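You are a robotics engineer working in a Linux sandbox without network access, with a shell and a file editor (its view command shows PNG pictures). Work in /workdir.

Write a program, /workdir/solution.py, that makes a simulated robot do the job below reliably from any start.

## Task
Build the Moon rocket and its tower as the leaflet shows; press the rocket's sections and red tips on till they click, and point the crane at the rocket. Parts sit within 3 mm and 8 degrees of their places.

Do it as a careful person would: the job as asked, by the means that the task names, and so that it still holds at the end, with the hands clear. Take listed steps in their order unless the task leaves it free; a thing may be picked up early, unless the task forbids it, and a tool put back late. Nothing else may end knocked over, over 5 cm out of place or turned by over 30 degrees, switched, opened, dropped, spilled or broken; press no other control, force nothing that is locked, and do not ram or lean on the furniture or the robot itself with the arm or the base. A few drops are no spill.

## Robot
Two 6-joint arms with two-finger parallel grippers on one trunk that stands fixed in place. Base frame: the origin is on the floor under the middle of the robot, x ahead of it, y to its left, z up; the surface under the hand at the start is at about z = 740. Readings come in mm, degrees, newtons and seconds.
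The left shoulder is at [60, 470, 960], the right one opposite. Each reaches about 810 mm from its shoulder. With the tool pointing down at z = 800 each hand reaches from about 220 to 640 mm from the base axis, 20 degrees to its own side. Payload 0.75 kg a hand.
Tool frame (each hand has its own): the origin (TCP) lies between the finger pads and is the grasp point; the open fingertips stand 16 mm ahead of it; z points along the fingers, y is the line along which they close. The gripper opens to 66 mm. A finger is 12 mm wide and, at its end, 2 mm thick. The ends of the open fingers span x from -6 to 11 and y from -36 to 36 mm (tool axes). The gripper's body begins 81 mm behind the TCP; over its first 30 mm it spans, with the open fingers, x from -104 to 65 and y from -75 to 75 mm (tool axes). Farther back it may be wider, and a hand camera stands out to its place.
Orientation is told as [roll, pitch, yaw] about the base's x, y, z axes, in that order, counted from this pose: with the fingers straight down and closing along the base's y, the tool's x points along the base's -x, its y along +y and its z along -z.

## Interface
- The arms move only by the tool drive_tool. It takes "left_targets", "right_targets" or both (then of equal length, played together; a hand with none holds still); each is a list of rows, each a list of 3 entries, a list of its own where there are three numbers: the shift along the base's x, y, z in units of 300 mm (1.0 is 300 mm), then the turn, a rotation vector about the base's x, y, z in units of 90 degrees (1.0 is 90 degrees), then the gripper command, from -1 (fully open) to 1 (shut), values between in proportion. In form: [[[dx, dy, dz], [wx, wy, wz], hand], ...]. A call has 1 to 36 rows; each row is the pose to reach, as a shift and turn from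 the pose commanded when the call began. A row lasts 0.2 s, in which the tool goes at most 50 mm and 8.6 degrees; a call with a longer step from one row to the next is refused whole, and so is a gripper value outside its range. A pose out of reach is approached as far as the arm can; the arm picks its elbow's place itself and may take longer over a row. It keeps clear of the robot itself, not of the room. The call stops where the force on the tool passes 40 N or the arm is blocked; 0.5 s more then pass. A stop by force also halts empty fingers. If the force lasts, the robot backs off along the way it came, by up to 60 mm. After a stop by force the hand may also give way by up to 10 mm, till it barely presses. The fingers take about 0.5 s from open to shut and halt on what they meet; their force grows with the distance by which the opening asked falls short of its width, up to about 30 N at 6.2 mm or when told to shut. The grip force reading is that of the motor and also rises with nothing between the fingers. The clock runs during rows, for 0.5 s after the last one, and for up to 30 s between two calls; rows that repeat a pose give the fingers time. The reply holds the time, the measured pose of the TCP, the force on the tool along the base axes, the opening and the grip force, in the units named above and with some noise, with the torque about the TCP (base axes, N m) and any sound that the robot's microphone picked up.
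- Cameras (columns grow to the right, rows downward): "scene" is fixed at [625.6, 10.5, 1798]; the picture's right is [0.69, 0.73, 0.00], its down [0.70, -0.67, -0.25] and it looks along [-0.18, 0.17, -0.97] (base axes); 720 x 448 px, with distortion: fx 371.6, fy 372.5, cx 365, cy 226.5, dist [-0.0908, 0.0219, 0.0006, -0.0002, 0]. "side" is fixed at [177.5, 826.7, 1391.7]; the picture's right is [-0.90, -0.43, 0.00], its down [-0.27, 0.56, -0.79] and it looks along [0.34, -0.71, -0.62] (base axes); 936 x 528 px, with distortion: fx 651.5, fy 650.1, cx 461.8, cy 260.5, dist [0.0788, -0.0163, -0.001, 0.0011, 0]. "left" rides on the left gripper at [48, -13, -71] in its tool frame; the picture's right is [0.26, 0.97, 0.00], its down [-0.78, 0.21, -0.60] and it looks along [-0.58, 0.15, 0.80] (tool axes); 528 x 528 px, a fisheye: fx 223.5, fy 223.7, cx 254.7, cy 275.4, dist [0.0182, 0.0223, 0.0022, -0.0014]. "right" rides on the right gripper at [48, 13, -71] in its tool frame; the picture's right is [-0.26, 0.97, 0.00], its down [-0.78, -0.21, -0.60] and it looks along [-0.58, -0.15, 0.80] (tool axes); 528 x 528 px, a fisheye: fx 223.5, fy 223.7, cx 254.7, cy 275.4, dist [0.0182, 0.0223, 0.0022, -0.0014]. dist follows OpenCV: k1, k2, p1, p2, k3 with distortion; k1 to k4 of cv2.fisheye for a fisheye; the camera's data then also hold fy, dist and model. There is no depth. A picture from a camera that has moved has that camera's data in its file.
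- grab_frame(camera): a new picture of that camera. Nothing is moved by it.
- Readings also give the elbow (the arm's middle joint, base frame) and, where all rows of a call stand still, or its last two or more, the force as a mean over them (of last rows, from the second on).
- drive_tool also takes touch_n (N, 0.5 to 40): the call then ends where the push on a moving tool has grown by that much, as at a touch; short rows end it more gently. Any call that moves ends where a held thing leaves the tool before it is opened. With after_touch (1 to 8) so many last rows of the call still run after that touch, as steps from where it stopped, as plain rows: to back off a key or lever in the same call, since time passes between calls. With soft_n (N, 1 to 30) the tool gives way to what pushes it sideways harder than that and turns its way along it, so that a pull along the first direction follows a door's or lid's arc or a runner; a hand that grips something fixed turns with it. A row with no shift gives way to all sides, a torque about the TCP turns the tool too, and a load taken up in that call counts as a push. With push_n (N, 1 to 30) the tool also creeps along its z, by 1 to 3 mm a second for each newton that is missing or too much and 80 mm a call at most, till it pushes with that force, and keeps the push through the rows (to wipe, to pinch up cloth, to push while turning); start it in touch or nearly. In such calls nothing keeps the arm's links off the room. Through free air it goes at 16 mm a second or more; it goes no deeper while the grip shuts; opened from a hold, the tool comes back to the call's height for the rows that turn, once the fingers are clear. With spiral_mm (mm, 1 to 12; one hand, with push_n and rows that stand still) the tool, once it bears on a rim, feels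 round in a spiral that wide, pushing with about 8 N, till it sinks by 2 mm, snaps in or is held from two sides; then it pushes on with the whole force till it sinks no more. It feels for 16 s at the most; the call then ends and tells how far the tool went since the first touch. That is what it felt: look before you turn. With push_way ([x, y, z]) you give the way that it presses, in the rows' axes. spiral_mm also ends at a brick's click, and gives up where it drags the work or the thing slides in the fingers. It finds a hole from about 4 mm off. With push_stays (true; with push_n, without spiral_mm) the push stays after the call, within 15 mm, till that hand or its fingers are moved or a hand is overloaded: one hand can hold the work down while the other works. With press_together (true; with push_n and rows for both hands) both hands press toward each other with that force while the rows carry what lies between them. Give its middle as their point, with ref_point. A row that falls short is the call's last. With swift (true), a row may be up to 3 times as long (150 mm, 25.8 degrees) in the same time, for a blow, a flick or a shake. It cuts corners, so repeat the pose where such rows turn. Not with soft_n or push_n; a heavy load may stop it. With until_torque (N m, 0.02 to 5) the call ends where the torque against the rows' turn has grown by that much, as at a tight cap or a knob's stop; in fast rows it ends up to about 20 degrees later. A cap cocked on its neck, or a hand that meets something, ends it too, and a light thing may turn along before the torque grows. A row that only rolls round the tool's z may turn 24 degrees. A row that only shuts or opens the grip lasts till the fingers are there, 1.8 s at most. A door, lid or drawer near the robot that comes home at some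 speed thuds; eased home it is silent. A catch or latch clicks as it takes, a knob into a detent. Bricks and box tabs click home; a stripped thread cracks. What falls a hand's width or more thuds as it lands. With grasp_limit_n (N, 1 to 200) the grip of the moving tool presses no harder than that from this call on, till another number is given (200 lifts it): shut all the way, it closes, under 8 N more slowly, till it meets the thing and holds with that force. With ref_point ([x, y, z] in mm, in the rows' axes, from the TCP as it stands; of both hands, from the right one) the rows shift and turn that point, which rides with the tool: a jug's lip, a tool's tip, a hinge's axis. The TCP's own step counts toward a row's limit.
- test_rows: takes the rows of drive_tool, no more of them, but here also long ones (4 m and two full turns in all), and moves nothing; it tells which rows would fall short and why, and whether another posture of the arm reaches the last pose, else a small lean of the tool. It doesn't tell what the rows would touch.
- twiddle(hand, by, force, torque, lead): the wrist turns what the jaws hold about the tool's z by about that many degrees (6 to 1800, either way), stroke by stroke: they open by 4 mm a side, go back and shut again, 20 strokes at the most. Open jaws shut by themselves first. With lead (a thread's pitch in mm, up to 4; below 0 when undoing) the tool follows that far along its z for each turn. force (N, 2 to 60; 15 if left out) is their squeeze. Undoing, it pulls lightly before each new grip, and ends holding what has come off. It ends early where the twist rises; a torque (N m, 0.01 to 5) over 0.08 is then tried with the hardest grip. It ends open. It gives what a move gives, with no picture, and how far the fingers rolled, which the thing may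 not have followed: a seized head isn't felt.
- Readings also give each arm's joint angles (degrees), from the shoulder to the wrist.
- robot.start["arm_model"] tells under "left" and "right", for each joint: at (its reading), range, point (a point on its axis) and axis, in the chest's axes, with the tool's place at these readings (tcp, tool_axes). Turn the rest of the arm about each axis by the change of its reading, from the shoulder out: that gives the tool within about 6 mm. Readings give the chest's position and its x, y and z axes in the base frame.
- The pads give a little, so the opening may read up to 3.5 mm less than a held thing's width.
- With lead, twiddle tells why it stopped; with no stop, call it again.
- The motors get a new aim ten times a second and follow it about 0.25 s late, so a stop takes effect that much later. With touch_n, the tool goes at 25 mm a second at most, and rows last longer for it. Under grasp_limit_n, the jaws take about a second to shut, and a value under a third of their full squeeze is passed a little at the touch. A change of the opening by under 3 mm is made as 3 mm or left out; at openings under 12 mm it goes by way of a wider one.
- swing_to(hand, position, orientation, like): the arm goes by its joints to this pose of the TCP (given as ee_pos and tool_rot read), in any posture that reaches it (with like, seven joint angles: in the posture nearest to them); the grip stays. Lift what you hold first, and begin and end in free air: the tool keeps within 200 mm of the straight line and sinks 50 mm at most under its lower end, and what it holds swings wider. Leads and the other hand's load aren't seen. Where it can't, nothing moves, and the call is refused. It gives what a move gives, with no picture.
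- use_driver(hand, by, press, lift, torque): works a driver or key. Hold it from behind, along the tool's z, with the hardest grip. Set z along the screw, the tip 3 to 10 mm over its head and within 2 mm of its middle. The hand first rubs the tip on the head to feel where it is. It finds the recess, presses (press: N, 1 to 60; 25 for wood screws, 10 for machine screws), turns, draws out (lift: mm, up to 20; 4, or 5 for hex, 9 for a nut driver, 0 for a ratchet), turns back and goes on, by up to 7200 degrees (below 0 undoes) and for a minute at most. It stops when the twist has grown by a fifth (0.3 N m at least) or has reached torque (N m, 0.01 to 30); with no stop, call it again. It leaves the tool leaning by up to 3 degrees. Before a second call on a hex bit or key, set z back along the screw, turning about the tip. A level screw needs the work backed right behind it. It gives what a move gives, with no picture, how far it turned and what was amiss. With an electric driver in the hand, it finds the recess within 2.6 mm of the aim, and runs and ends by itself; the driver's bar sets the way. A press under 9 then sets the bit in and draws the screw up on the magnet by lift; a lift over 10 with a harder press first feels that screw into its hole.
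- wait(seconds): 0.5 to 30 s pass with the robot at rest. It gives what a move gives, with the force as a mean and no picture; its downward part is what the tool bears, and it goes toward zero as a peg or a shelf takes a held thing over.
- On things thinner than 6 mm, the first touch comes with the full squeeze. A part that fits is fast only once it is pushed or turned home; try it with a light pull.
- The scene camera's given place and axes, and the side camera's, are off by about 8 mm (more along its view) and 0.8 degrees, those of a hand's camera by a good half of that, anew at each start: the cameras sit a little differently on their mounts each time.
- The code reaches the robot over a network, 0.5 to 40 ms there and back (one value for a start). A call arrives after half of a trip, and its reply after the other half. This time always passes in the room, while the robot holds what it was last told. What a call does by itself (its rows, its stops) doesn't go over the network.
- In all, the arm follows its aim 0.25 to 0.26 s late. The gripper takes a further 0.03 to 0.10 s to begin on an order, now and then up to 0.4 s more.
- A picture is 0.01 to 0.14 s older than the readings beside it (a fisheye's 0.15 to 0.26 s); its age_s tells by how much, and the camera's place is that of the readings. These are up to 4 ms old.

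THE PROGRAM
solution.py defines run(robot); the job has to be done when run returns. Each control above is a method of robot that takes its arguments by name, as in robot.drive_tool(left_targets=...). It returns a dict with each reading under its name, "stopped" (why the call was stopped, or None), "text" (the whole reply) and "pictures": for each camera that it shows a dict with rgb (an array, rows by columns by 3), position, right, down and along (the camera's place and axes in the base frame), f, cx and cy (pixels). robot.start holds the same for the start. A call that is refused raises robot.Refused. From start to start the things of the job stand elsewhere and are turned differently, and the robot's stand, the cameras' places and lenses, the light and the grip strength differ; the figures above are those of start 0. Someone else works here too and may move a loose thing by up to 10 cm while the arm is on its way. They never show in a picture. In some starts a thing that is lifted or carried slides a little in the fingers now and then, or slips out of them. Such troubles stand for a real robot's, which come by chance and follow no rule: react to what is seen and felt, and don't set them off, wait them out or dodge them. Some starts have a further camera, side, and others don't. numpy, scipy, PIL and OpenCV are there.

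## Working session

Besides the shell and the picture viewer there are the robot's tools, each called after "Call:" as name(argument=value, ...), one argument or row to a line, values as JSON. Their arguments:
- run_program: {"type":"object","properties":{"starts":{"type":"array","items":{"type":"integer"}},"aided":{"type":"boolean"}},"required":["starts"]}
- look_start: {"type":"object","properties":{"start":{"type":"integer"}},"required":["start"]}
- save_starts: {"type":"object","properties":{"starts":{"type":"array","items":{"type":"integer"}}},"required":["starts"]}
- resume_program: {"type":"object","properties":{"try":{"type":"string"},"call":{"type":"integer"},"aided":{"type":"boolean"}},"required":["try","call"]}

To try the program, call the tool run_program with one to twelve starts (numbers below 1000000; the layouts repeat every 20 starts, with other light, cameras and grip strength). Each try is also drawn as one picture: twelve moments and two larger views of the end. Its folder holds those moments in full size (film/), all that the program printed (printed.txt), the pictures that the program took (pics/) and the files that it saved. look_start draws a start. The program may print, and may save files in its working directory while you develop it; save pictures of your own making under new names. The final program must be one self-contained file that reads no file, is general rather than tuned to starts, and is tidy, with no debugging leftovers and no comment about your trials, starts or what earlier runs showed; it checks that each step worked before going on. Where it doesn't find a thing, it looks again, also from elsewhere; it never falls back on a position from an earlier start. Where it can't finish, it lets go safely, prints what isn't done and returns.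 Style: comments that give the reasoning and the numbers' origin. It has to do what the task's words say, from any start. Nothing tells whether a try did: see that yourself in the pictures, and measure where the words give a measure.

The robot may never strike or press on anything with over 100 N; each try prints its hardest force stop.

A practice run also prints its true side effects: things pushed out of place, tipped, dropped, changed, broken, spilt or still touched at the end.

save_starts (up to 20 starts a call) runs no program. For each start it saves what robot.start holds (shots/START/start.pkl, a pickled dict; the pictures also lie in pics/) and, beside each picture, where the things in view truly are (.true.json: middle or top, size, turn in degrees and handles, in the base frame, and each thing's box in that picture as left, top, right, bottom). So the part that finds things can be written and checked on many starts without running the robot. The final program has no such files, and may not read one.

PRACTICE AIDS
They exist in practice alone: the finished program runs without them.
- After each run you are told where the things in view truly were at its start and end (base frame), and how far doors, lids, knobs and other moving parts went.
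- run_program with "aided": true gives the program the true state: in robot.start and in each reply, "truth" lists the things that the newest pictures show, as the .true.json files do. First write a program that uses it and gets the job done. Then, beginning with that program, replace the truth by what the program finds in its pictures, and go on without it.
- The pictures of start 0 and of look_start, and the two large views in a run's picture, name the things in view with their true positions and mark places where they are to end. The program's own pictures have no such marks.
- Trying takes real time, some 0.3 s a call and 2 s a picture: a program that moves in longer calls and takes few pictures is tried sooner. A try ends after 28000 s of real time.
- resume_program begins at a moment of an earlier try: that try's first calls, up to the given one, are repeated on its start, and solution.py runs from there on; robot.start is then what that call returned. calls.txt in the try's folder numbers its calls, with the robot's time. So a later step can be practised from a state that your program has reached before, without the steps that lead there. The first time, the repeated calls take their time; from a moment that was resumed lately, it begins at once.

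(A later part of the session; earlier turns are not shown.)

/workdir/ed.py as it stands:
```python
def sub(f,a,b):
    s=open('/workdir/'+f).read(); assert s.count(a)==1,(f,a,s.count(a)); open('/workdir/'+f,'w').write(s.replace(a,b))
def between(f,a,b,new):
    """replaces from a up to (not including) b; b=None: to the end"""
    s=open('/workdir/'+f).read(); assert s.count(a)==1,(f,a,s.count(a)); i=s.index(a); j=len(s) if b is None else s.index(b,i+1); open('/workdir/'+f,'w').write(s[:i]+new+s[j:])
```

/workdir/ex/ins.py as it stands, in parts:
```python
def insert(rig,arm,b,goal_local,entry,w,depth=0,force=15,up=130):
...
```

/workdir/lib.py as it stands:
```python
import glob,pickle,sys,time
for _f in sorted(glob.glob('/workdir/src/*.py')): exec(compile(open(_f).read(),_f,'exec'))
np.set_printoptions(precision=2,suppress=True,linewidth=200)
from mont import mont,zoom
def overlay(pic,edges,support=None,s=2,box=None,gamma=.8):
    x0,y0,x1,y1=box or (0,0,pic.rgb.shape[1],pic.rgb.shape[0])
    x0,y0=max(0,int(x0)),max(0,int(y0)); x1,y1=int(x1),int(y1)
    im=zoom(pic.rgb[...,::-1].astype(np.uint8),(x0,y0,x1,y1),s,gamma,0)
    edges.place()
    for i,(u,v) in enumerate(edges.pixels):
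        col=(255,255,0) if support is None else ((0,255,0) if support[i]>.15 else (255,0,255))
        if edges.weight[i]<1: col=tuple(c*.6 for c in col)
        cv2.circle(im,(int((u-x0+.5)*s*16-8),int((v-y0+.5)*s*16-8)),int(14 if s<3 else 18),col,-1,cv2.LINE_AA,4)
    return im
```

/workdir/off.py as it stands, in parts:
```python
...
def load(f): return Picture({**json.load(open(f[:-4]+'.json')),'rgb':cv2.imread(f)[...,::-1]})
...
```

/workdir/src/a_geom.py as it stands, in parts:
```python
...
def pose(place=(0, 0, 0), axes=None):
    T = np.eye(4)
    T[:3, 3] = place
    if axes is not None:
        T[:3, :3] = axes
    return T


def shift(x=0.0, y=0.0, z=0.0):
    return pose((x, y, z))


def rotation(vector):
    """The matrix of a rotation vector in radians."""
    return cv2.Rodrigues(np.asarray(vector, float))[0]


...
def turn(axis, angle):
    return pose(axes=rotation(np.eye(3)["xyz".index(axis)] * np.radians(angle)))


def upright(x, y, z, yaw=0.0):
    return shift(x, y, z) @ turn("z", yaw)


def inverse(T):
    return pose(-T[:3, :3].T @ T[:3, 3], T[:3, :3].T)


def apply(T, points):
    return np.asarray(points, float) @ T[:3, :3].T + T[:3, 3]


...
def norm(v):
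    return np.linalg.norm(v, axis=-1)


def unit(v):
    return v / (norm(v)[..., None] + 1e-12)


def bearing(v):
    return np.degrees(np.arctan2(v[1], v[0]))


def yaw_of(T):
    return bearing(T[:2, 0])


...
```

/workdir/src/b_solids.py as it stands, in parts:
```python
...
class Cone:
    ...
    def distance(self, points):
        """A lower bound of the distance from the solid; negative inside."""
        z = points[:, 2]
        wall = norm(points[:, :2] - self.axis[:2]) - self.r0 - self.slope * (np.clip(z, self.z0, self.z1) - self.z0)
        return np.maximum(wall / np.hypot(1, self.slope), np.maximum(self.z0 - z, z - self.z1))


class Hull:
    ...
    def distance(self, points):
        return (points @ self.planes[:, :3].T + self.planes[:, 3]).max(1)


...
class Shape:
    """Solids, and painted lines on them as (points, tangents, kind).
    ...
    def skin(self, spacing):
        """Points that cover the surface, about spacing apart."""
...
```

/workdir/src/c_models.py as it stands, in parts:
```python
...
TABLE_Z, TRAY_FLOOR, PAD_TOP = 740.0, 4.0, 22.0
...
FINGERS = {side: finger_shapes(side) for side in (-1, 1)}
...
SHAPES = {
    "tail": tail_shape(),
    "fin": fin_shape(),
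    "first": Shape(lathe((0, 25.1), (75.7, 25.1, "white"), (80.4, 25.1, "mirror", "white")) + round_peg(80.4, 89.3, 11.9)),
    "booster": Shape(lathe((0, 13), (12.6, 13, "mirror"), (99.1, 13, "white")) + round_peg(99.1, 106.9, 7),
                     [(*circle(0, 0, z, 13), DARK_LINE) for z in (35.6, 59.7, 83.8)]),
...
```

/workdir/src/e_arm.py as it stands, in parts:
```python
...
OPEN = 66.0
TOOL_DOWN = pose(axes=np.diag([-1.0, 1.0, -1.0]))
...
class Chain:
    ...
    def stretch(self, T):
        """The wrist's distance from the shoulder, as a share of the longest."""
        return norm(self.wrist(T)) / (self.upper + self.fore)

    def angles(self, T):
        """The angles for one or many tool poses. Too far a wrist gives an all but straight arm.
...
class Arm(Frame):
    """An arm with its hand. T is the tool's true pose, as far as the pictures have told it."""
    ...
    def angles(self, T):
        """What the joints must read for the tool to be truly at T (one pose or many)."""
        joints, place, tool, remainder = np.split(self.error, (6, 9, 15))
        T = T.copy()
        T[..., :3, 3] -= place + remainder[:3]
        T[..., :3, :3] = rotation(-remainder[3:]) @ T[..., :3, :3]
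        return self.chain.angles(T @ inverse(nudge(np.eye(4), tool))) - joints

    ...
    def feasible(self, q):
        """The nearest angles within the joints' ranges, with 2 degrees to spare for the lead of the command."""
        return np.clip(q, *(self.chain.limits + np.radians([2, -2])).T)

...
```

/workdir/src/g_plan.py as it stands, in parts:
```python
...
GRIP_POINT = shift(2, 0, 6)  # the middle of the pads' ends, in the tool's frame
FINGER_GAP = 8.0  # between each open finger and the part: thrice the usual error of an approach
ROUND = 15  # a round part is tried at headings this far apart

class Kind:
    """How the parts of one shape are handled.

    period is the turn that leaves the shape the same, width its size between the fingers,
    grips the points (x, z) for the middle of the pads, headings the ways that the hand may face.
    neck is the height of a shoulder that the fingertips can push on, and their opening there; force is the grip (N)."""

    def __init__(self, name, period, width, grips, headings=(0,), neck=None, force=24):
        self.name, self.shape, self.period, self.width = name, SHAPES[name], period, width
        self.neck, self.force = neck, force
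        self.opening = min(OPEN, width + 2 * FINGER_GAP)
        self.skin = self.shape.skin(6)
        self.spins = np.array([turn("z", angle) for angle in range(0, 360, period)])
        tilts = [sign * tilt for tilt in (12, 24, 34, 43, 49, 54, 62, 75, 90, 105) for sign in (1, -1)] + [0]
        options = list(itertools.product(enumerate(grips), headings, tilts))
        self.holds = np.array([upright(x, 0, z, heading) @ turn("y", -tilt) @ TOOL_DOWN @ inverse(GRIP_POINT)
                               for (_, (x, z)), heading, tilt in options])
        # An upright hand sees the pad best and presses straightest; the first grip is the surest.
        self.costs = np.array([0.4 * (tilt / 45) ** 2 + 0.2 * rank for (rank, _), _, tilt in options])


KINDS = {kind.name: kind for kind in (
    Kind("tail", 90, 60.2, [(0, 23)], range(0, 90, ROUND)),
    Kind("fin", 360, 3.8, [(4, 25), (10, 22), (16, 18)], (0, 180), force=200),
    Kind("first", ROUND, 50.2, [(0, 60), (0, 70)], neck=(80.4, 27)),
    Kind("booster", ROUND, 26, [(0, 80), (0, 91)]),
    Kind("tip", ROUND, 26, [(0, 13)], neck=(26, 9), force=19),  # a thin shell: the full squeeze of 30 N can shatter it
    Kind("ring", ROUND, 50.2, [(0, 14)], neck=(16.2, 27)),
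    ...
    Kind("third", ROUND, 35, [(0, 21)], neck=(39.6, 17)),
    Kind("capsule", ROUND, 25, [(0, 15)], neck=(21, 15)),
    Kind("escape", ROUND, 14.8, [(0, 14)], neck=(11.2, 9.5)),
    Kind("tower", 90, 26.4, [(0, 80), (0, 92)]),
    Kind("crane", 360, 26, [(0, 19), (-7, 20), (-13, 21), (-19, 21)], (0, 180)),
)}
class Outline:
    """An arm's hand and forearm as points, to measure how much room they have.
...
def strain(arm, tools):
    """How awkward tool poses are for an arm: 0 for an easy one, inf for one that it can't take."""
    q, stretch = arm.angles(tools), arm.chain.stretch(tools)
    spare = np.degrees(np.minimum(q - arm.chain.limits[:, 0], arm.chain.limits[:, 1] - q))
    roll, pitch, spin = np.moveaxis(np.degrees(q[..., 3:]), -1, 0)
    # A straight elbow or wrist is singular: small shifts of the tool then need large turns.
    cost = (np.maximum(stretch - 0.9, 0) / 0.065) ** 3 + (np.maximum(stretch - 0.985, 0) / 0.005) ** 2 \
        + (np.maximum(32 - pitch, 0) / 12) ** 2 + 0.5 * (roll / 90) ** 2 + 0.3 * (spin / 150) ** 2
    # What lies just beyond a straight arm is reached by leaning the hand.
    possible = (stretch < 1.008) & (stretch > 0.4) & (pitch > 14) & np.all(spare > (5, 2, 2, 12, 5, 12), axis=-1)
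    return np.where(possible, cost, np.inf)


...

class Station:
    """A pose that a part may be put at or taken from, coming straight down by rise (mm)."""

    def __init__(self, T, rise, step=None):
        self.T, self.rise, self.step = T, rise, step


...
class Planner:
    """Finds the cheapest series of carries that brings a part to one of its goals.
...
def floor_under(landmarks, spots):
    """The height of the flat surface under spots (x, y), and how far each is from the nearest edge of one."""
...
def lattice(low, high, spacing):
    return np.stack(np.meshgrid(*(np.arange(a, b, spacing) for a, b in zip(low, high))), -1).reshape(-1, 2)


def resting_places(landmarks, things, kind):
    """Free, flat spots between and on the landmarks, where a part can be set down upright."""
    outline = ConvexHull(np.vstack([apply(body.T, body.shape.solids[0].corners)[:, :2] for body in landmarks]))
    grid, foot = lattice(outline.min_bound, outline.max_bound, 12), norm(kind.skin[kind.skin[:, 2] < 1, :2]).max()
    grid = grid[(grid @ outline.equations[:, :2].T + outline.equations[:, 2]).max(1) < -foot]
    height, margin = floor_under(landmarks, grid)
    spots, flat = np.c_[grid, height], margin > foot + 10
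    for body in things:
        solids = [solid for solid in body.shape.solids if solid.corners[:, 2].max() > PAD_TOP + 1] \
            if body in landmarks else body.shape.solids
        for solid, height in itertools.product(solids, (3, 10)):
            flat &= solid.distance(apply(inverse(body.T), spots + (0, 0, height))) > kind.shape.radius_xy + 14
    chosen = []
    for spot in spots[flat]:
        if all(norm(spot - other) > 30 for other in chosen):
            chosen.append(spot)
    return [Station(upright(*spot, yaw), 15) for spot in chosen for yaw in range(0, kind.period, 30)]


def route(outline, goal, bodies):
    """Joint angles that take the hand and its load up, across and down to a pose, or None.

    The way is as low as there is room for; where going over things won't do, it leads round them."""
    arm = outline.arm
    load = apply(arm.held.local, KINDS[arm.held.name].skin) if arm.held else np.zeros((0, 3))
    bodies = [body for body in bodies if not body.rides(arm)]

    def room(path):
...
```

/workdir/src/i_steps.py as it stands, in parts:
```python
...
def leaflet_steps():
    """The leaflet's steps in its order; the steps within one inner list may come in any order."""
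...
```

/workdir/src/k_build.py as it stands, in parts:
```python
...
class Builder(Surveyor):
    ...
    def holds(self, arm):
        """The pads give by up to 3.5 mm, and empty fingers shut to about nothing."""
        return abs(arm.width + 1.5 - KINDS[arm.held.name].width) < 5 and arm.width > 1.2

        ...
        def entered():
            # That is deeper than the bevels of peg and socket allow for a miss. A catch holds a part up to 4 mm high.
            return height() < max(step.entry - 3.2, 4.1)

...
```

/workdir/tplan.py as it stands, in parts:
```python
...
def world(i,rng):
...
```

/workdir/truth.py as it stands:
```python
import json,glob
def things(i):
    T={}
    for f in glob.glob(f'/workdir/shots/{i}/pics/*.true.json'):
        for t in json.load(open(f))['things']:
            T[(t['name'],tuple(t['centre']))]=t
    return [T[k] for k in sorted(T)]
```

View /workdir/v/a.png

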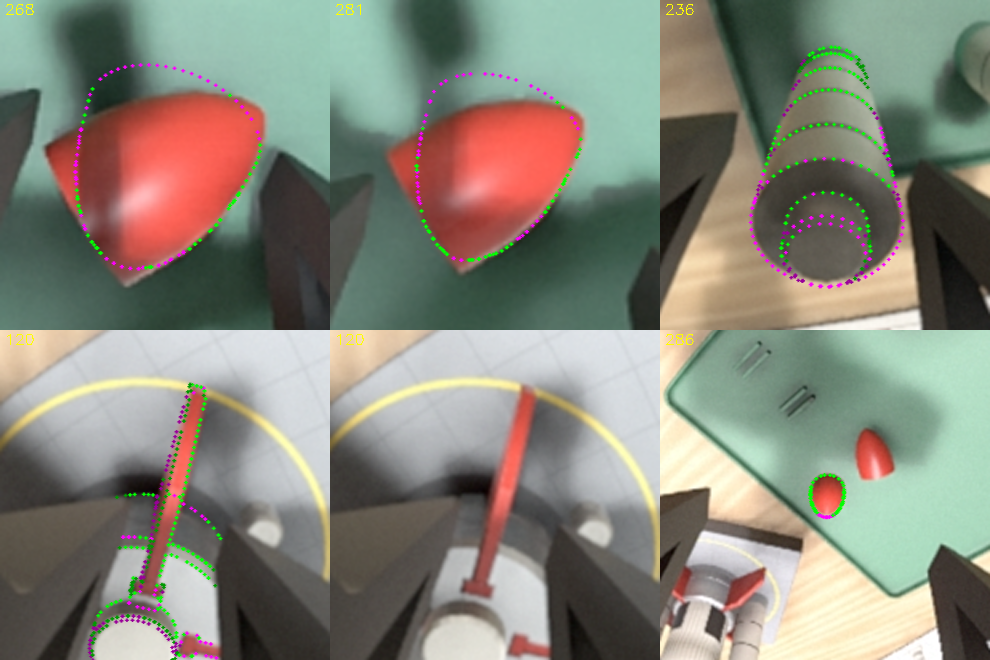

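```bash
cd /workdir; export OMP_NUM_THREADS=1; grep "FIND tip" runs/032_start48/log.txt; cat > /tmp/t.py <<'E'
import sys; sys.path.insert(0,'/workdir')
from tplan import *
def tilt(h): return round(bearing([-h[2,2],(h[:3,2]@np.cross(h[:3,1],(0,0,1)))]))
for i,name in ((0,'fin'),(4,'crane'),(8,'crane'),(15,'fin')):
    s=pickle.load(open(f'/workdir/shots/{i}/start.pkl','rb')); arms=[Arm(h,s) for h in('left','right')]; O=[Outline(a) for a in arms]
    pad,trays,parts=world(i,np.random.default_rng(i)); loose=list(parts)
    print('layout',i,'pad',pad.T[:2,3],yaw_of(pad.T),'shoulders',[a.chain.shoulder for a in arms])
    for group in leaflet_steps():
        if group[0].name==name: break
        for st in group:
            p=next(p for p in loose if p.name==st.name); st.part=p; p.T=(st.base.part if st.base else pad).T@st.local; loose.remove(p)
    k=KINDS[name]; p=next(p for p in loose if p.name==name)
    goals=[Station((st.base.part if st.base else pad).T@st.local,st.entry+8,st) for st in group]
    P=Planner(O,p,goals,[],[pad]+trays+parts)
    for n,st in enumerate(P.stations):
        print(' station',n,st.T[:3,3].round(),'yaw %.0f'%yaw_of(st.T),'dist',[round(norm(st.T[:2,3]-a.chain.shoulder[:2])) for a in arms])
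        for a in (0,1):
            T=P.tools[n,:,0]; q=np.degrees(arms[a].angles(T)); sx=arms[a].chain.stretch(T)
            ok=np.argsort(P.costs[n,a,:,0])[:3]
            print('   ','LR'[a],'best',[(tilt(k.holds[h]),int(h//21),round(P.costs[n,a,h,0],1),round(sx[h],3)) for h in ok],'min stretch %.3f'%sx.min(),tilt(k.holds[sx.argmin()]),q[sx.argmin()].round())
E
python /tmp/t.py 2>&1 | sed 's/np.float64//g'
```

```text
           FIND tip 0.97 [546. 307. 744.] yaw 2 lean 0 views 12 cpu 0.3
           FIND tip 0.74 [582. 387. 764.] yaw 101 lean 110 views 12 cpu 2.7
           FIND tip 0.75 [581. 388. 761.] yaw 120 lean 107 views 4 cpu 1.0
           FIND tip 0.90 [588. 365. 757.] yaw -113 lean 99 views 4 cpu 1.0
layout 0 pad [536. 150.] 18.0 shoulders [array([ 59.9, 469.9, 960. ]), array([  59.9, -470.1,  960. ])]
 station 0 [382. 431. 744.] yaw -90 dist [324, 957]
    L best [(-12, 0, (0.1), (0.551)), (0, 0, (0.1), (0.537)), (-12, 1, (0.1), (0.532))] min stretch 0.532 -12 [ -1.  21. 127. -22.  34. -73.]
    R best [(12, 0, (inf), (1.637)), (-12, 0, (inf), (1.504)), (24, 0, (inf), (1.701))] min stretch 1.274 -75 [65. 86. 18. 86. 24. 88.]
 station 1 [593. 199. 762.] yaw 63 dist [598, 855]
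    L best [(12, 4, (5.9), (0.988)), (0, 5, (6.0), (0.988)), (0, 4, (6.1), (0.988))] min stretch 0.988 0 [-26.  67.  29.   0.  83.  91.]
    R best [(12, 0, (inf), (1.353)), (-12, 0, (inf), (1.492)), (24, 0, (inf), (1.287))] min stretch 1.116 -75 [48. 86. 18. 84. 14. 92.]
 station 2 [537. 181. 762.] yaw 153 dist [558, 807]
    L best [(12, 1, (0.0), (0.849)), (0, 1, (0.1), (0.919)), (0, 3, (0.1), (0.909))] min stretch 0.605 75 [ -34.   47.  117.  172.   59. -178.]
    R best [(12, 0, (inf), (1.345)), (-12, 0, (inf), (1.323)), (24, 0, (inf), (1.36))] min stretch 1.315 -34 [ 63.  76.  18. -34.  86. -88.]
 station 3 [555. 126. 762.] yaw -117 dist [603, 775]
    L best [(12, 0, (inf), (0.991)), (-12, 0, (inf), (1.011)), (24, 0, (inf), (0.987))] min stretch 0.987 -24 [-28.  68.  30. -24.  82. -87.]
    R best [(12, 0, (inf), (1.339)), (-12, 0, (inf), (1.201)), (24, 0, (inf), (1.405))] min stretch 0.959 -75 [ 45.  75.  44. 128.  22.  46.]
 station 4 [611. 144. 762.] yaw -27 dist [640, 825]
    L best [(24, 0, (0.2), (0.929)), (34, 0, (0.3), (0.877)), (34, 2, (0.3), (0.887))] min stretch 0.762 75 [ -32.   54.   92.  172.   41. -175.]
    R best [(12, 0, (inf), (1.348)), (-12, 0, (inf), (1.385)), (24, 0, (inf), (1.334))] min stretch 1.321 -49 [ 59.  78.  18. -49.  83. -88.]
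layout 4 pad [494.  20.] 128.0 shoulders [array([ 59.9, 470. , 960.1]), array([  59.9, -470. ,  960.1])]
 station 0 [ 577. -303.  744.] yaw -88 dist [930, 543]
    L best [(12, 0, (inf), (1.478)), (-12, 0, (inf), (1.598)), (24, 0, (inf), (1.422))] min stretch 1.266 -75 [-47.  86.  18. -84.  39. -85.]
    R best [(0, 1, (0.1), (0.898)), (-12, 1, (0.1), (0.92)), (12, 1, (0.1), (0.881))] min stretch 0.865 -34 [ 6. 52. 71. 40. 61. 72.]
 station 1 [540. -39. 962.] yaw 128 dist [700, 645]
    L best [(54, 1, (0.4), (0.915)), (54, 3, (0.6), (0.927)), (49, 1, (0.8), (0.939))] min stretch 0.818 -90 [ -44.   42.   81. -166.   34.  -11.]
    R best [(12, 0, (inf), (1.124)), (-12, 0, (inf), (1.133)), (24, 0, (inf), (1.119))] min stretch 1.094 -105 [ 25.  78.  18. 104. 105.  87.]
layout 8 pad [533. 130.] -150.0 shoulders [array([ 60. , 469.8, 960. ]), array([  60. , -470.2,  960. ])]
 station 0 [ 535. -202.  744.] yaw -90 dist [823, 545]
    L best [(12, 0, (inf), (1.304)), (-12, 0, (inf), (1.419)), (24, 0, (inf), (1.25))] min stretch 1.110 75 [-44.  87.  18. -84.  45.  97.]
    R best [(0, 1, (0.0), (0.902)), (12, 1, (0.1), (0.869)), (0, 3, (0.2), (0.908))] min stretch 0.812 54 [  12.   52.   83.   69.   58. -125.]
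 station 1 [598. 168. 962.] yaw -150 dist [617, 834]
    L best [(-62, 0, (0.9), (0.923)), (62, 1, (0.9), (0.925)), (-75, 0, (1.0), (0.905))] min stretch 0.895 -90 [-48.  51.  64.  95.  79.  65.]
    R best [(12, 0, (inf), (1.487)), (-12, 0, (inf), (1.358)), (24, 0, (inf), (1.544))] min stretch 1.065 -90 [ 56.  73.  18. -94.  26. -86.]
layout 15 pad [395. -44.] 22.0 shoulders [array([ 60. , 470.2, 960.1]), array([  60. , -469.8,  960.1])]
 station 0 [324. 297. 744.] yaw -92 dist [315, 811]
    L best [(0, 0, (0.0), (0.526)), (-12, 0, (0.0), (0.567)), (-24, 0, (0.1), (0.611))] min stretch 0.452 43 [ -8.  25. 137. -77.  44. 154.]
    R best [(12, 0, (inf), (1.397)), (-12, 0, (inf), (1.262)), (24, 0, (inf), (1.462))] min stretch 1.033 -75 [65. 89. 18. 92. 22. 81.]
 station 1 [448.   9. 762.] yaw 67 dist [603, 616]
    L best [(34, 1, (0.4), (0.924)), (-34, 0, (0.4), (0.922)), (-43, 0, (0.4), (0.913))] min stretch 0.905 -54 [-32.  60.  62. -62.  65. -68.]
    R best [(24, 0, (0.1), (0.895)), (24, 2, (0.2), (0.904)), (24, 4, (0.3), (0.913))] min stretch 0.741 75 [  44.   52.   96.  148.   46. -163.]
 station 2 [394. -13. 762.] yaw 157 dist [587, 566]
    L best [(12, 1, (0.0), (0.909)), (24, 1, (0.1), (0.854)), (12, 3, (0.1), (0.901))] min stretch 0.727 75 [ -71.   52.   98.  121.   57. -154.]
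    R best [(12, 1, (0.2), (0.921)), (-12, 0, (0.2), (0.92)), (-24, 0, (0.2), (0.912))] min stretch 0.910 -34 [ 67.  55.  60. -37.  69. -75.]
 station 3 [416. -67. 762.] yaw -113 dist [644, 538]
    L best [(-49, 1, (1.0), (0.95)), (54, 0, (1.0), (0.947)), (49, 0, (1.0), (0.952))] min stretch 0.943 -62 [-41.  67.  50. -71.  63. -72.]
    R best [(0, 1, (0.0), (0.886)), (12, 1, (0.0), (0.819)), (0, 3, (0.1), (0.876))] min stretch 0.600 75 [  37.   46.  118.  147.   61. -171.]
 station 4 [470. -45. 762.] yaw -23 dist [659, 590]
    L best [(34, 0, (0.3), (0.932)), (43, 0, (0.4), (0.898)), (43, 2, (0.5), (0.907))] min stretch 0.842 75 [ -62.   60.   76.  121.   45. -142.]
    R best [(-34, 1, (0.4), (0.924)), (34, 0, (0.4), (0.925)), (-43, 1, (0.4), (0.919))] min stretch 0.917 -49 [ 61.  60.  58. -54.  68. -72.]
```

```bash
cd /workdir; export OMP_NUM_THREADS=1; cat > /tmp/t.py <<'E'
import sys; sys.path.insert(0,'/workdir')
from tplan import *
def tilt(h): return round(bearing([-h[2,2],(h[:3,2]@np.cross(h[:3,1],(0,0,1)))]))
i=0;name='fin'
s=pickle.load(open(f'/workdir/shots/{i}/start.pkl','rb')); arms=[Arm(h,s) for h in('left','right')]; a=arms[0]
print(np.degrees(a.chain.limits).T,a.chain.upper,a.chain.fore,a.chain.hand)
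pad,trays,parts=world(i,np.random.default_rng(i)); G=leaflet_steps(); tail=pad.T@G[0][0].local
k=KINDS['fin']
for st in G[1][0:3:2]:
  for h in k.holds[:63]:
    if abs(tilt(h))<45 and (h@GRIP_POINT)[0,3]<5:
        T=tail@st.local@h; R=shift(z=42)@T; print(tilt(h),'%.3f %.3f'%(a.chain.stretch(T),a.chain.stretch(R)),np.degrees(a.angles(R)).round(),strain(a,T),strain(a,R))
for i in range(20):
    pad,trays,parts=world(i,np.random.default_rng(i)); print(i,pad.T[:2,3].round(),round(yaw_of(pad.T)),end='; ')
E
python /tmp/t.py 2>&1 | sed 's/np.float64//g'
```

```text
[[-175. -104.    2. -175. -105. -175.]
 [ 175.   70.  178.  175.  126.  175.]] 305.8375549209089 299.98736640065357 199.7468898381147
12 0.990 0.995 [-30.  67.  22.  12.  92. -93.] 3.580445097127462 7.517454326066815
-12 0.991 0.997 [-22.  68.  21. -12.  93. -86.] inf 8.845251919418851
24 0.995 0.999 [-34.  70.  18.  24.  95. -96.] inf inf
-24 0.998 1.002 [-18.  70.  18. -24.  95. -83.] inf inf
34 1.003 1.005 [-37.  71.  18.  34.  96. -98.] inf inf
-34 1.007 1.009 [-16.  72.  18. -33.  96. -80.] inf inf
43 1.012 1.012 [ -40.   73.   18.   42.   97. -100.] inf inf
-43 1.017 1.016 [-13.  73.  18. -42.  98. -79.] inf inf
0 0.988 0.994 [-26.  66.  23.   0.  91. -89.] 3.003606668988719 6.680797859437091
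12 0.991 0.996 [-23.  67.  21. -12.  93.  94.] inf 8.510146439618918
-12 0.990 0.996 [-31.  67.  22.  12.  92.  86.] inf 7.733818496160981
24 0.997 1.001 [-19.  70.  18. -24.  95.  97.] inf inf
-24 0.996 1.000 [-35.  70.  18.  24.  95.  84.] inf inf
34 1.006 1.008 [-16.  71.  18. -34.  96.  99.] inf inf
-34 1.004 1.006 [-38.  72.  18.  34.  96.  81.] inf inf
43 1.015 1.015 [-14.  73.  18. -42.  98. 101.] inf inf
-43 1.013 1.013 [-40.  73.  18.  42.  97.  79.] inf inf
0 0.988 0.994 [-27.  66.  23.   0.  91.  90.] 2.98867036217853 6.640339037732776
12 0.991 0.996 [-31.  67.  21. -12.  91.  85.] inf 8.435988330895837
-12 1.011 1.016 [-39.  69.  18.  12.  95.  79.] inf inf
24 0.987 0.991 [-27.  66.  26. -24.  88.  91.] inf 4.4726286487161495
-24 1.027 1.031 [-43.  70.  18.  23.  98.  76.] inf inf
34 0.988 0.990 [-24.  67.  27. -34.  88.  95.] inf 3.8256492268338067
-34 1.042 1.044 [-46.  72.  18.  33. 100.  74.] inf inf
43 0.991 0.991 [-22.  69.  27. -43.  89.  98.] inf inf
-43 1.056 1.056 [-48.  74.  18.  41. 103.  73.] inf inf
0 0.999 1.005 [-35.  68.  18.   0.  93.  82.] inf inf
12 1.010 1.015 [ -39.   69.   18.   12.   95. -101.] inf inf
-12 0.990 0.996 [-31.  67.  22. -12.  90. -94.] inf 7.850400793451036
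24 1.025 1.029 [ -43.   70.   18.   23.   98. -104.] inf inf
-24 0.987 0.991 [-27.  66.  27. -24.  88. -89.] inf 4.309137011718764
34 1.040 1.042 [ -45.   71.   18.   33.  100. -105.] inf inf
-34 0.988 0.990 [-24.  67.  27. -34.  88. -85.] inf 3.8140000562437586
43 1.055 1.055 [ -48.   73.   18.   41.  103. -107.] inf inf
-43 0.992 0.991 [-22.  70.  26. -43.  89. -82.] inf inf
0 0.998 1.004 [-35.  68.  18.   0.  93. -98.] inf inf
0 [536. 150.] 18; 1 [413.  32.] 175; 2 [420.  47.] 136; 3 [405. -68.] 90; 4 [494.  20.] 128; 5 [413. -48.] -120; 6 [427.  81.] 11; 7 [478. -27.] -122; 8 [533. 130.] -150; 9 [405.  41.] -158; 10 [409. 134.] 33; 11 [423.  83.] -16; 12 [410. 101.] -172; 13 [447.  63.] -52; 14 [406. 132.] 77; 15 [395. -44.] 22; 16 [390.  69.] -72; 17 [403. -49.] -29; 18 [411.  55.] -166; 19 [425. 113.] -78; 
```

```bash
cd /workdir; cat > /tmp/e.py <<'E'
import sys; sys.path.insert(0,'/workdir')
from ed import *
between('src/g_plan.py','''    period is the turn that''','''KINDS = {''','''    period is the turn that leaves the shape the same, width its size between the fingers,
    grips the points (x, z) for the middle of the pads, headings the ways that the hand may face; force is the grip (N).
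    neck is the height of a shoulder that the fingertips can push on, and their opening there.
    corners are headings at which it is pinched by two opposite edges, which only friction keeps from turning."""

    def __init__(self, name, period, width, grips, headings=(0,), force=24, neck=None, corners=()):
        self.name, self.shape, self.period, self.width = name, SHAPES[name], period, width
        self.force, self.neck, self.corners = force, neck, corners
        self.opening = min(OPEN, width * (np.sqrt(2) if corners else 1) + 2 * FINGER_GAP)
        self.skin = self.shape.skin(6)
        self.spins = np.array([turn("z", angle) for angle in range(0, 360, period)])
        tilts = [sign * tilt for tilt in (12, 24, 34, 43, 49, 54, 62, 75, 90, 105) for sign in (1, -1)] + [0]
        # The first grip is the surest, and an upright hand sees the pad best and presses straightest.
        options = [(0.2 * rank, grip, heading) for rank, grip in enumerate(grips) for heading in headings]
        options = list(itertools.product(options + [(4.0, grips[0], heading) for heading in corners], tilts))
        self.holds = np.array([upright(x, 0, z, heading) @ turn("y", -tilt) @ TOOL_DOWN @ inverse(GRIP_POINT)
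                               for (_, (x, z), heading), tilt in options])
        self.costs = np.array([cost + 0.4 * (tilt / 45) ** 2 for (cost, _, _), tilt in options])


''')
sub('src/g_plan.py','''(-19, 21)], (0, 180)),''','''(-19, 21)], (0, 180), corners=(45, 135, 225, 315)),''')
sub('src/g_plan.py','neck=(26, 9), force=19)','force=19, neck=(21, 16))')
sub('src/g_plan.py','neck=(21, 15)','neck=(27.3, 10)')
between('src/g_plan.py','''    spare = np.degrees(np.minimum(q''','''class Station''','''    # What lies just beyond a comfortable stretch is reached by leaning the hand; that lifts the upper arm too.
    q[..., 1] -= np.radians(300) * np.clip(stretch - STRETCH, 0, 0.012)
    spare = np.degrees(np.minimum(q - arm.chain.limits[:, 0], arm.chain.limits[:, 1] - q))
    roll, pitch, spin = np.moveaxis(np.degrees(q[..., 3:]), -1, 0)
    # A straight elbow or wrist is singular: small shifts of the tool then need large turns.
    cost = (np.maximum(stretch - 0.9, 0) / 0.065) ** 3 + (np.maximum(stretch - STRETCH, 0) / 0.005) ** 2 \\
        + (np.maximum(32 - pitch, 0) / 12) ** 2 + 0.5 * (roll / 90) ** 2 + 0.3 * (spin / 150) ** 2
    possible = (stretch < 1.008) & (stretch > 0.4) & (pitch > 14) & np.all(spare > (5, 1.5, 2, 12, 5, 12), axis=-1)
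    return np.where(possible, cost, np.inf)


def leaned(arm, tool, pivot):
    """The tool's pose, leaned about a point toward the shoulder if the arm would be too straight.

    3.5 degrees is what the play of a peg or slot takes while it is only just entered."""
    wrist = arm.chain.wrist(tool)
    excess = norm(wrist) * (1 - STRETCH / arm.chain.stretch(tool))
    axis = np.cross(wrist, wrist + arm.chain.shoulder - pivot) * (1, 1, 0)
    angle = np.clip(excess * norm(wrist) / (norm(axis) + 1), 0, np.radians(3.5))
    return pose(pivot, rotation(unit(axis) * angle)) @ shift(*-pivot) @ tool


''')
sub('src/g_plan.py','''ROUND = 15  #''','''STRETCH = 0.983  # of the arm's length; the elbow is then bent by 21 degrees
ROUND = 15  #''')
sub('src/e_arm.py','''with 2 degrees to spare for the lead of the command."""
        return np.clip(q, *(self.chain.limits + np.radians([2, -2])).T)''','''with a degree to spare for the lead of the command."""
        return np.clip(q, *(self.chain.limits + np.radians([1, -1])).T)''')
between('src/g_plan.py','''def resting_places''','''def route''','''def resting_places(landmarks, things, kind, lying=None):
    """Free, flat spots between and on the landmarks, where a part can be stood, or be laid as it lies at a pose."""
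    attitudes = [turn("z", yaw) for yaw in range(0, kind.period, 30)]
    foot, wide = norm(kind.skin[kind.skin[:, 2] < 1, :2]).max(), kind.shape.radius_xy
    if lying is not None:
        centred = pose(axes=lying[:3, :3]) @ shift(*-kind.shape.middle)
        attitudes += [upright(0, 0, -apply(centred, kind.skin)[:, 2].min(), yaw) @ centred for yaw in range(0, 360, 45)]
        foot = wide = max(wide, kind.shape.radius)
    outline = ConvexHull(np.vstack([apply(body.T, body.shape.solids[0].corners)[:, :2] for body in landmarks]))
    grid = lattice(outline.min_bound, outline.max_bound, 12)
    grid = grid[(grid @ outline.equations[:, :2].T + outline.equations[:, 2]).max(1) < -foot]
    height, margin = floor_under(landmarks, grid)
    spots, flat = np.c_[grid, height], margin > foot + 10
    for body in things:
        solids = [solid for solid in body.shape.solids if solid.corners[:, 2].max() > PAD_TOP + 1] \\
            if body in landmarks else body.shape.solids
        for solid, height in itertools.product(solids, (3, 10)):
            flat &= solid.distance(apply(inverse(body.T), spots + (0, 0, height))) > wide + 14
    chosen = []
    for spot in spots[flat]:
        if all(norm(spot - other) > 30 for other in chosen):
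            chosen.append(spot)
    return [Station(shift(*spot) @ attitude, 15) for spot in chosen for attitude in attitudes]


''')
E
python /tmp/e.py; export OMP_NUM_THREADS=1; cat > /tmp/t.py <<'E'
import sys; sys.path.insert(0,'/workdir')
from tplan import *
def tilt(h): return round(bearing([-h[2,2],(h[:3,2]@np.cross(h[:3,1],(0,0,1)))]))
k=KINDS['crane']; f=FINGERS[1][0].skin(1.5)
arms=Shape(k.shape.solids[1:])
for j in range(8,12):
    print(j,[(tilt(h),round(min(arms.distance(apply(h,(f+(0,18,0))*(1,s,1))).min() for s in(1,-1)),1)) for h in k.holds[21*j:21*j+14]])
E
python /tmp/t.py | sed 's/np.float64//g'; python tplan.py 0 4 8 9 7
```

```text
8 [(12, (-2.2)), (-12, (-0.7)), (24, (-3.5)), (-24, (-1.8)), (34, (-4.6)), (-34, (-4.0)), (43, (-5.0)), (-43, (-3.9)), (49, (-4.8)), (-49, (-3.9)), (54, (-4.3)), (-54, (-3.7)), (62, (-4.4)), (-62, (-3.7))]
9 [(12, (-0.9)), (-12, (-3.2)), (24, (-1.0)), (-24, (-4.6)), (34, (-2.0)), (-34, (-4.8)), (43, (-3.8)), (-43, (-4.4)), (49, (-4.1)), (-49, (-4.4)), (54, (-3.9)), (-54, (-4.3)), (62, (-3.7)), (-62, (-4.3))]
10 [(12, (-0.9)), (-12, (-3.2)), (24, (-1.0)), (-24, (-4.6)), (34, (-2.0)), (-34, (-4.8)), (43, (-3.8)), (-43, (-4.4)), (49, (-4.1)), (-49, (-4.4)), (54, (-3.9)), (-54, (-4.3)), (62, (-3.7)), (-62, (-4.3))]
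11 [(12, (-2.2)), (-12, (-0.7)), (24, (-3.5)), (-24, (-1.8)), (34, (-4.6)), (-34, (-4.0)), (43, (-5.0)), (-43, (-3.9)), (49, (-4.8)), (-49, (-3.9)), (54, (-4.3)), (-54, (-3.7)), (62, (-4.4)), (-62, (-3.7))]
0 7s tail:0.2L+12 fin:0.2L+0 fin:0.9L+24 fin:5.7L-24 fin:7.7L+12 firs:0.2L+24 boos:0.1L+12 boos:1.5L+24 tip:1.3L-49 tip:0.6L-34 ring:0.3L+34 seco:5.4R-43L+24 thir:1.5L+43 caps:2.2L+49 esca:4.3R+0L+34 towe:2.8R-62 towe:3.2R+75 cran:4.3R+12L+24
4 6s tail:0.0L+12 fin:0.2L+0 fin:0.3L-12 fin:0.7L+24 fin:0.9L+24 firs:0.1L+24 boos:0.1L+24 boos:0.4L+24 tip:2.1L-62 tip:0.4L+24 ring:0.9R+43 seco:1.1R-43 thir:0.8R+43 caps:0.8R+49 esca:0.9R+49 towe:0.7R+34 towe:0.5R+34 cran:9.3R+0R+54
8 6s tail:0.0L+12 fin:0.1L+0 fin:0.2L+0 fin:0.6L+24 fin:0.6L+12 firs:0.0L+12 boos:0.1L+12 boos:0.6L+24 tip:2.3L+90 tip:0.4L-24 ring:1.0L+34 seco:6.0R-43L+24 thir:2.6R+54 caps:4.2R+12L+24 esca:4.3R+0L+34 towe:4.9R+24L+43 towe:4.9R+34L+34 cran:10.8R+0L+43
9 8s tail:0.0L+0 fin:0.2L+0 fin:0.2L+0 fin:0.2L+12 fin:0.4L+12 firs:0.0L+12 boos:0.1L+0 boos:0.1L+12 tip:1.2L-43 tip:0.2L+12 ring:0.2R+12 seco:0.3R+24 thir:0.3R+24 caps:0.5R-34 esca:0.6R-34 towe:5.0R+0L+34 towe:4.5R+0L+34 cran:7.4R-12L+43
7 8s tail:0.7L+34 fin:0.4L-24 fin:4.1L+0R+0 fin:3.6R+54 fin:4.5L+0R+24 firs:0.6L+34 boos:1.1L+34 boos:4.0L+12R+0 tip:2.0L+75 tip:4.0L+0R+0 ring:0.1R+12 seco:0.3R+24 thir:0.3R+24 caps:0.4R+24 esca:0.5R-34 towe:4.8R+12L-34 towe:4.4R+0L+34 cran:5.9R+43
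```

```bash
cd /workdir; wc -l src/*.py; cat build.py; cat ex/dbg.py; ls runs | tail -10
```

```text
   122 src/a_geom.py
   183 src/b_solids.py
   105 src/c_models.py
   240 src/d_vision.py
   195 src/e_arm.py
   142 src/f_rig.py
   286 src/g_plan.py
   171 src/h_find.py
    32 src/i_steps.py
   269 src/j_survey.py
   358 src/k_build.py
  2103 total
"""build.py [extra.py ...] : concatenates src/*.py (+ extras) into solution.py"""
import sys,glob
files=sorted(glob.glob('/workdir/src/*.py'))+sys.argv[1:]
open('/workdir/solution.py','w').write('\n\n\n'.join(open(f).read().strip('\n') for f in files)+'\n')
import pickle,time,traceback,sys
np.set_printoptions(precision=1,suppress=True,linewidth=200)
LOG=[]; DRV=[]; OUT=open('log.txt','w'); CALLS=[0]
class Proxy:
    def __init__(s,robot): s.r=robot; s.start=robot.start; s.Refused=robot.Refused
    def __getattr__(s,n):
        f=getattr(s.r,n)
        def g(**k):
            r=f(**k); CALLS[0]+=1
            x=[l for l in r.get('text','').split('\n') if l and not l.startswith(('left_','right_','time','chest','left joints allow','right joints allow','left joint a','right joint a'))]
            if x and n!='grab_frame': print('%4d         !!'%CALLS[0],x,file=OUT,flush=True)
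            return r
        return g
def note(b,*a): print('%4d %5.0f'%(CALLS[0],b.reply['time']),*a,file=OUT,flush=True)
def dd(d): return np.r_[d[:3],np.degrees(d[3:])]
def hook(cls,name):
    def deco(f):
        orig=getattr(cls,name); setattr(cls,name,lambda self,*a,**k: f(orig,self,*a,**k))
    return deco
def held_err(b,arm):
    leg=getattr(b,'leg',None)
    if not arm.held or not leg: return ''
    st=leg.station.step; G=(b.base_of(st).T@st.local if st else leg.station.T)@leg.end_spin; d=dd(gap(G,arm.held.T))
    return 'part %s'%d if norm(d[:2])<30 else ''
@hook(Rig,'follow')
def _(orig,b,arm,path,rest=1,free=True,**o):
    q0,c0,l0=arm.q,arm.chain.angles(arm.command),arm.bias.copy(); orig(b,arm,path,rest,free,**o)
    DRV.append(dict(call=CALLS[0],hand=arm.hand,q0=q0,c0=c0,path=np.array(path),cmd=arm.chain.angles(arm.command),q=arm.q,slack=arm.slack,lead=l0,free=free,rest=rest,stop=b.reply['stopped'],F=arm.force,J=arm.chain.jacobian(arm.q)))
@hook(Rig,'move')
def _(orig,b,arm,goal,*a,**k):
    orig(b,arm,goal,*a,**k); note(b,'  move',dd(gap(goal,arm.T))[:3],held_err(b,arm),'F',arm.force)
@hook(Rig,'stir')
def _(orig,b,arm,c,r,f):
    orig(b,arm,c,r,f); note(b,'  stir',r,held_err(b,arm),'F',arm.force)
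@hook(Rig,'grip')
def _(orig,b,arm,w,*a):
    T=arm.T; orig(b,arm,w,*a); note(b,'  grip',w,'->',arm.width,b.reply[arm.hand+'_grasp_force'],dd(gap(T,arm.T))[:3])
@hook(Rig,'bear')
def _(orig,b,arm,line,f):
    orig(b,arm,line,f); L=b.line; note(b,'    bear %d trim'%f,(line-L)[:2,3],'off',dd(gap(L,arm.T)),'F',arm.force,'w',arm.width)
@hook(Rig,'press')
def _(orig,b,arm,line,most,done):
    b.line=line; orig(b,arm,line,most,done)
@hook(Surveyor,'travel')
def _(orig,b,arm,goal):
    orig(b,arm,goal); note(b,' travel',arm.hand,goal[:3,3].round(),dd(gap(goal,arm.T))[:3],'q',np.degrees(arm.q).round(),'bias',np.degrees(arm.bias))
@hook(Surveyor,'look')
def _(orig,b,pic,free=None,*a,**k):
    arm=pic.parent; T=arm.T; B={x:x.local for x in free or {}}; P=[x.T for x in b.landmarks]
    f=orig(b,pic,free,*a,**k)
    note(b,'  look',*['%s %.2f/%d'%(x.name[0],*f.seen(x))+(' MOVED%s'%dd(gap(p,x.T))[[0,1,5]] if norm(gap(p,x.T))>2 else '') for x,p in zip(b.landmarks,P) if f.seen(x)[1]>10],'arm',dd(gap(T,arm.T))[:3],*['| %s %.2f/%d %s'%(x.name,*f.seen(x),dd(gap(B[x],x.local))) for x in B],held_err(b,arm),'LOST %s'%[x.name for x in b.lost] if b.lost else '')
    LOG.append(dict(call=CALLS[0],pic={k:v for k,v in pic.data.items() if k!='rgb'},T=pic.T,hand=arm.hand,q=arm.q,width=arm.width,tool=arm.T,bodies=[(x.name,x.T,getattr(x.parent,'hand',None)) for x in b.things]))
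    return f
@hook(Finder,'find')
def _(orig,f,views,*a):
    t=time.process_time(); body,share=orig(f,views,*a)
    print('           FIND',f.name,'%.2f'%share,*((body.T[:3,3].round(),'yaw %.0f lean %.0f'%(yaw_of(body.T),lean_of(body.T))) if body else ()),'views',len(views),'cpu %.1f'%(time.process_time()-t),file=OUT,flush=True); return body,share
@hook(Builder,'take')
def _(orig,b,part,leg):
    b.leg=leg; h=leg.hold
    note(b,'TAKE',part.name,part.T[:3,3].round(),'lean %.0f'%lean_of(part.T),leg.arm.hand,'tilt %.0f'%bearing([-h[2,2],h[:3,2]@np.cross(h[:3,1],(0,0,1))]),'grip',(h@GRIP_POINT)[:3,3],'to',leg.station.step.title if leg.station.step else leg.station.T[:3,3].round())
    orig(b,part,leg)
for _n in ('mount','set_down','put_away','search','relocate','confirm','press_home','audit'):
    hook(Builder,_n)(lambda orig,b,*a,_n=_n: (note(b,' '+_n.upper()),orig(b,*a))[1])
@hook(Surveyor,'align')
def _(orig,b,pics):
    P=[x.T for x in b.trays]; orig(b,pics); note(b,' ALIGN',*[dd(gap(p,x.T))[[0,1,5]] for p,x in zip(P,b.trays)])
@hook(Surveyor,'missed')
def _(orig,b,fit,body):
    r=orig(b,fit,body)
    if r or (sys._getframe(2).f_code.co_name=='audit'): note(b,'    missed' if r else '    audit',body.name,'%.2f/%d'%fit.seen(body))
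    return r
@hook(Mishap,'__init__')
def _(orig,e,*a): orig(e,*a); print('%4d       MISHAP'%CALLS[0],*a,file=OUT,flush=True)
_run=run
def run(robot):
    t=time.time()
    try: _run(Proxy(robot))
    finally:
        pickle.dump(LOG,open('log.pkl','wb')); pickle.dump(DRV,open('drv.pkl','wb')); print('real %.0f cpu %.0f'%(time.time()-t,time.process_time()),file=OUT,flush=True)
028_start27
028_start43
028_start45
029_start5
030_start5
031_start5
032_start48
032_start49
032_start50
032_start51
```

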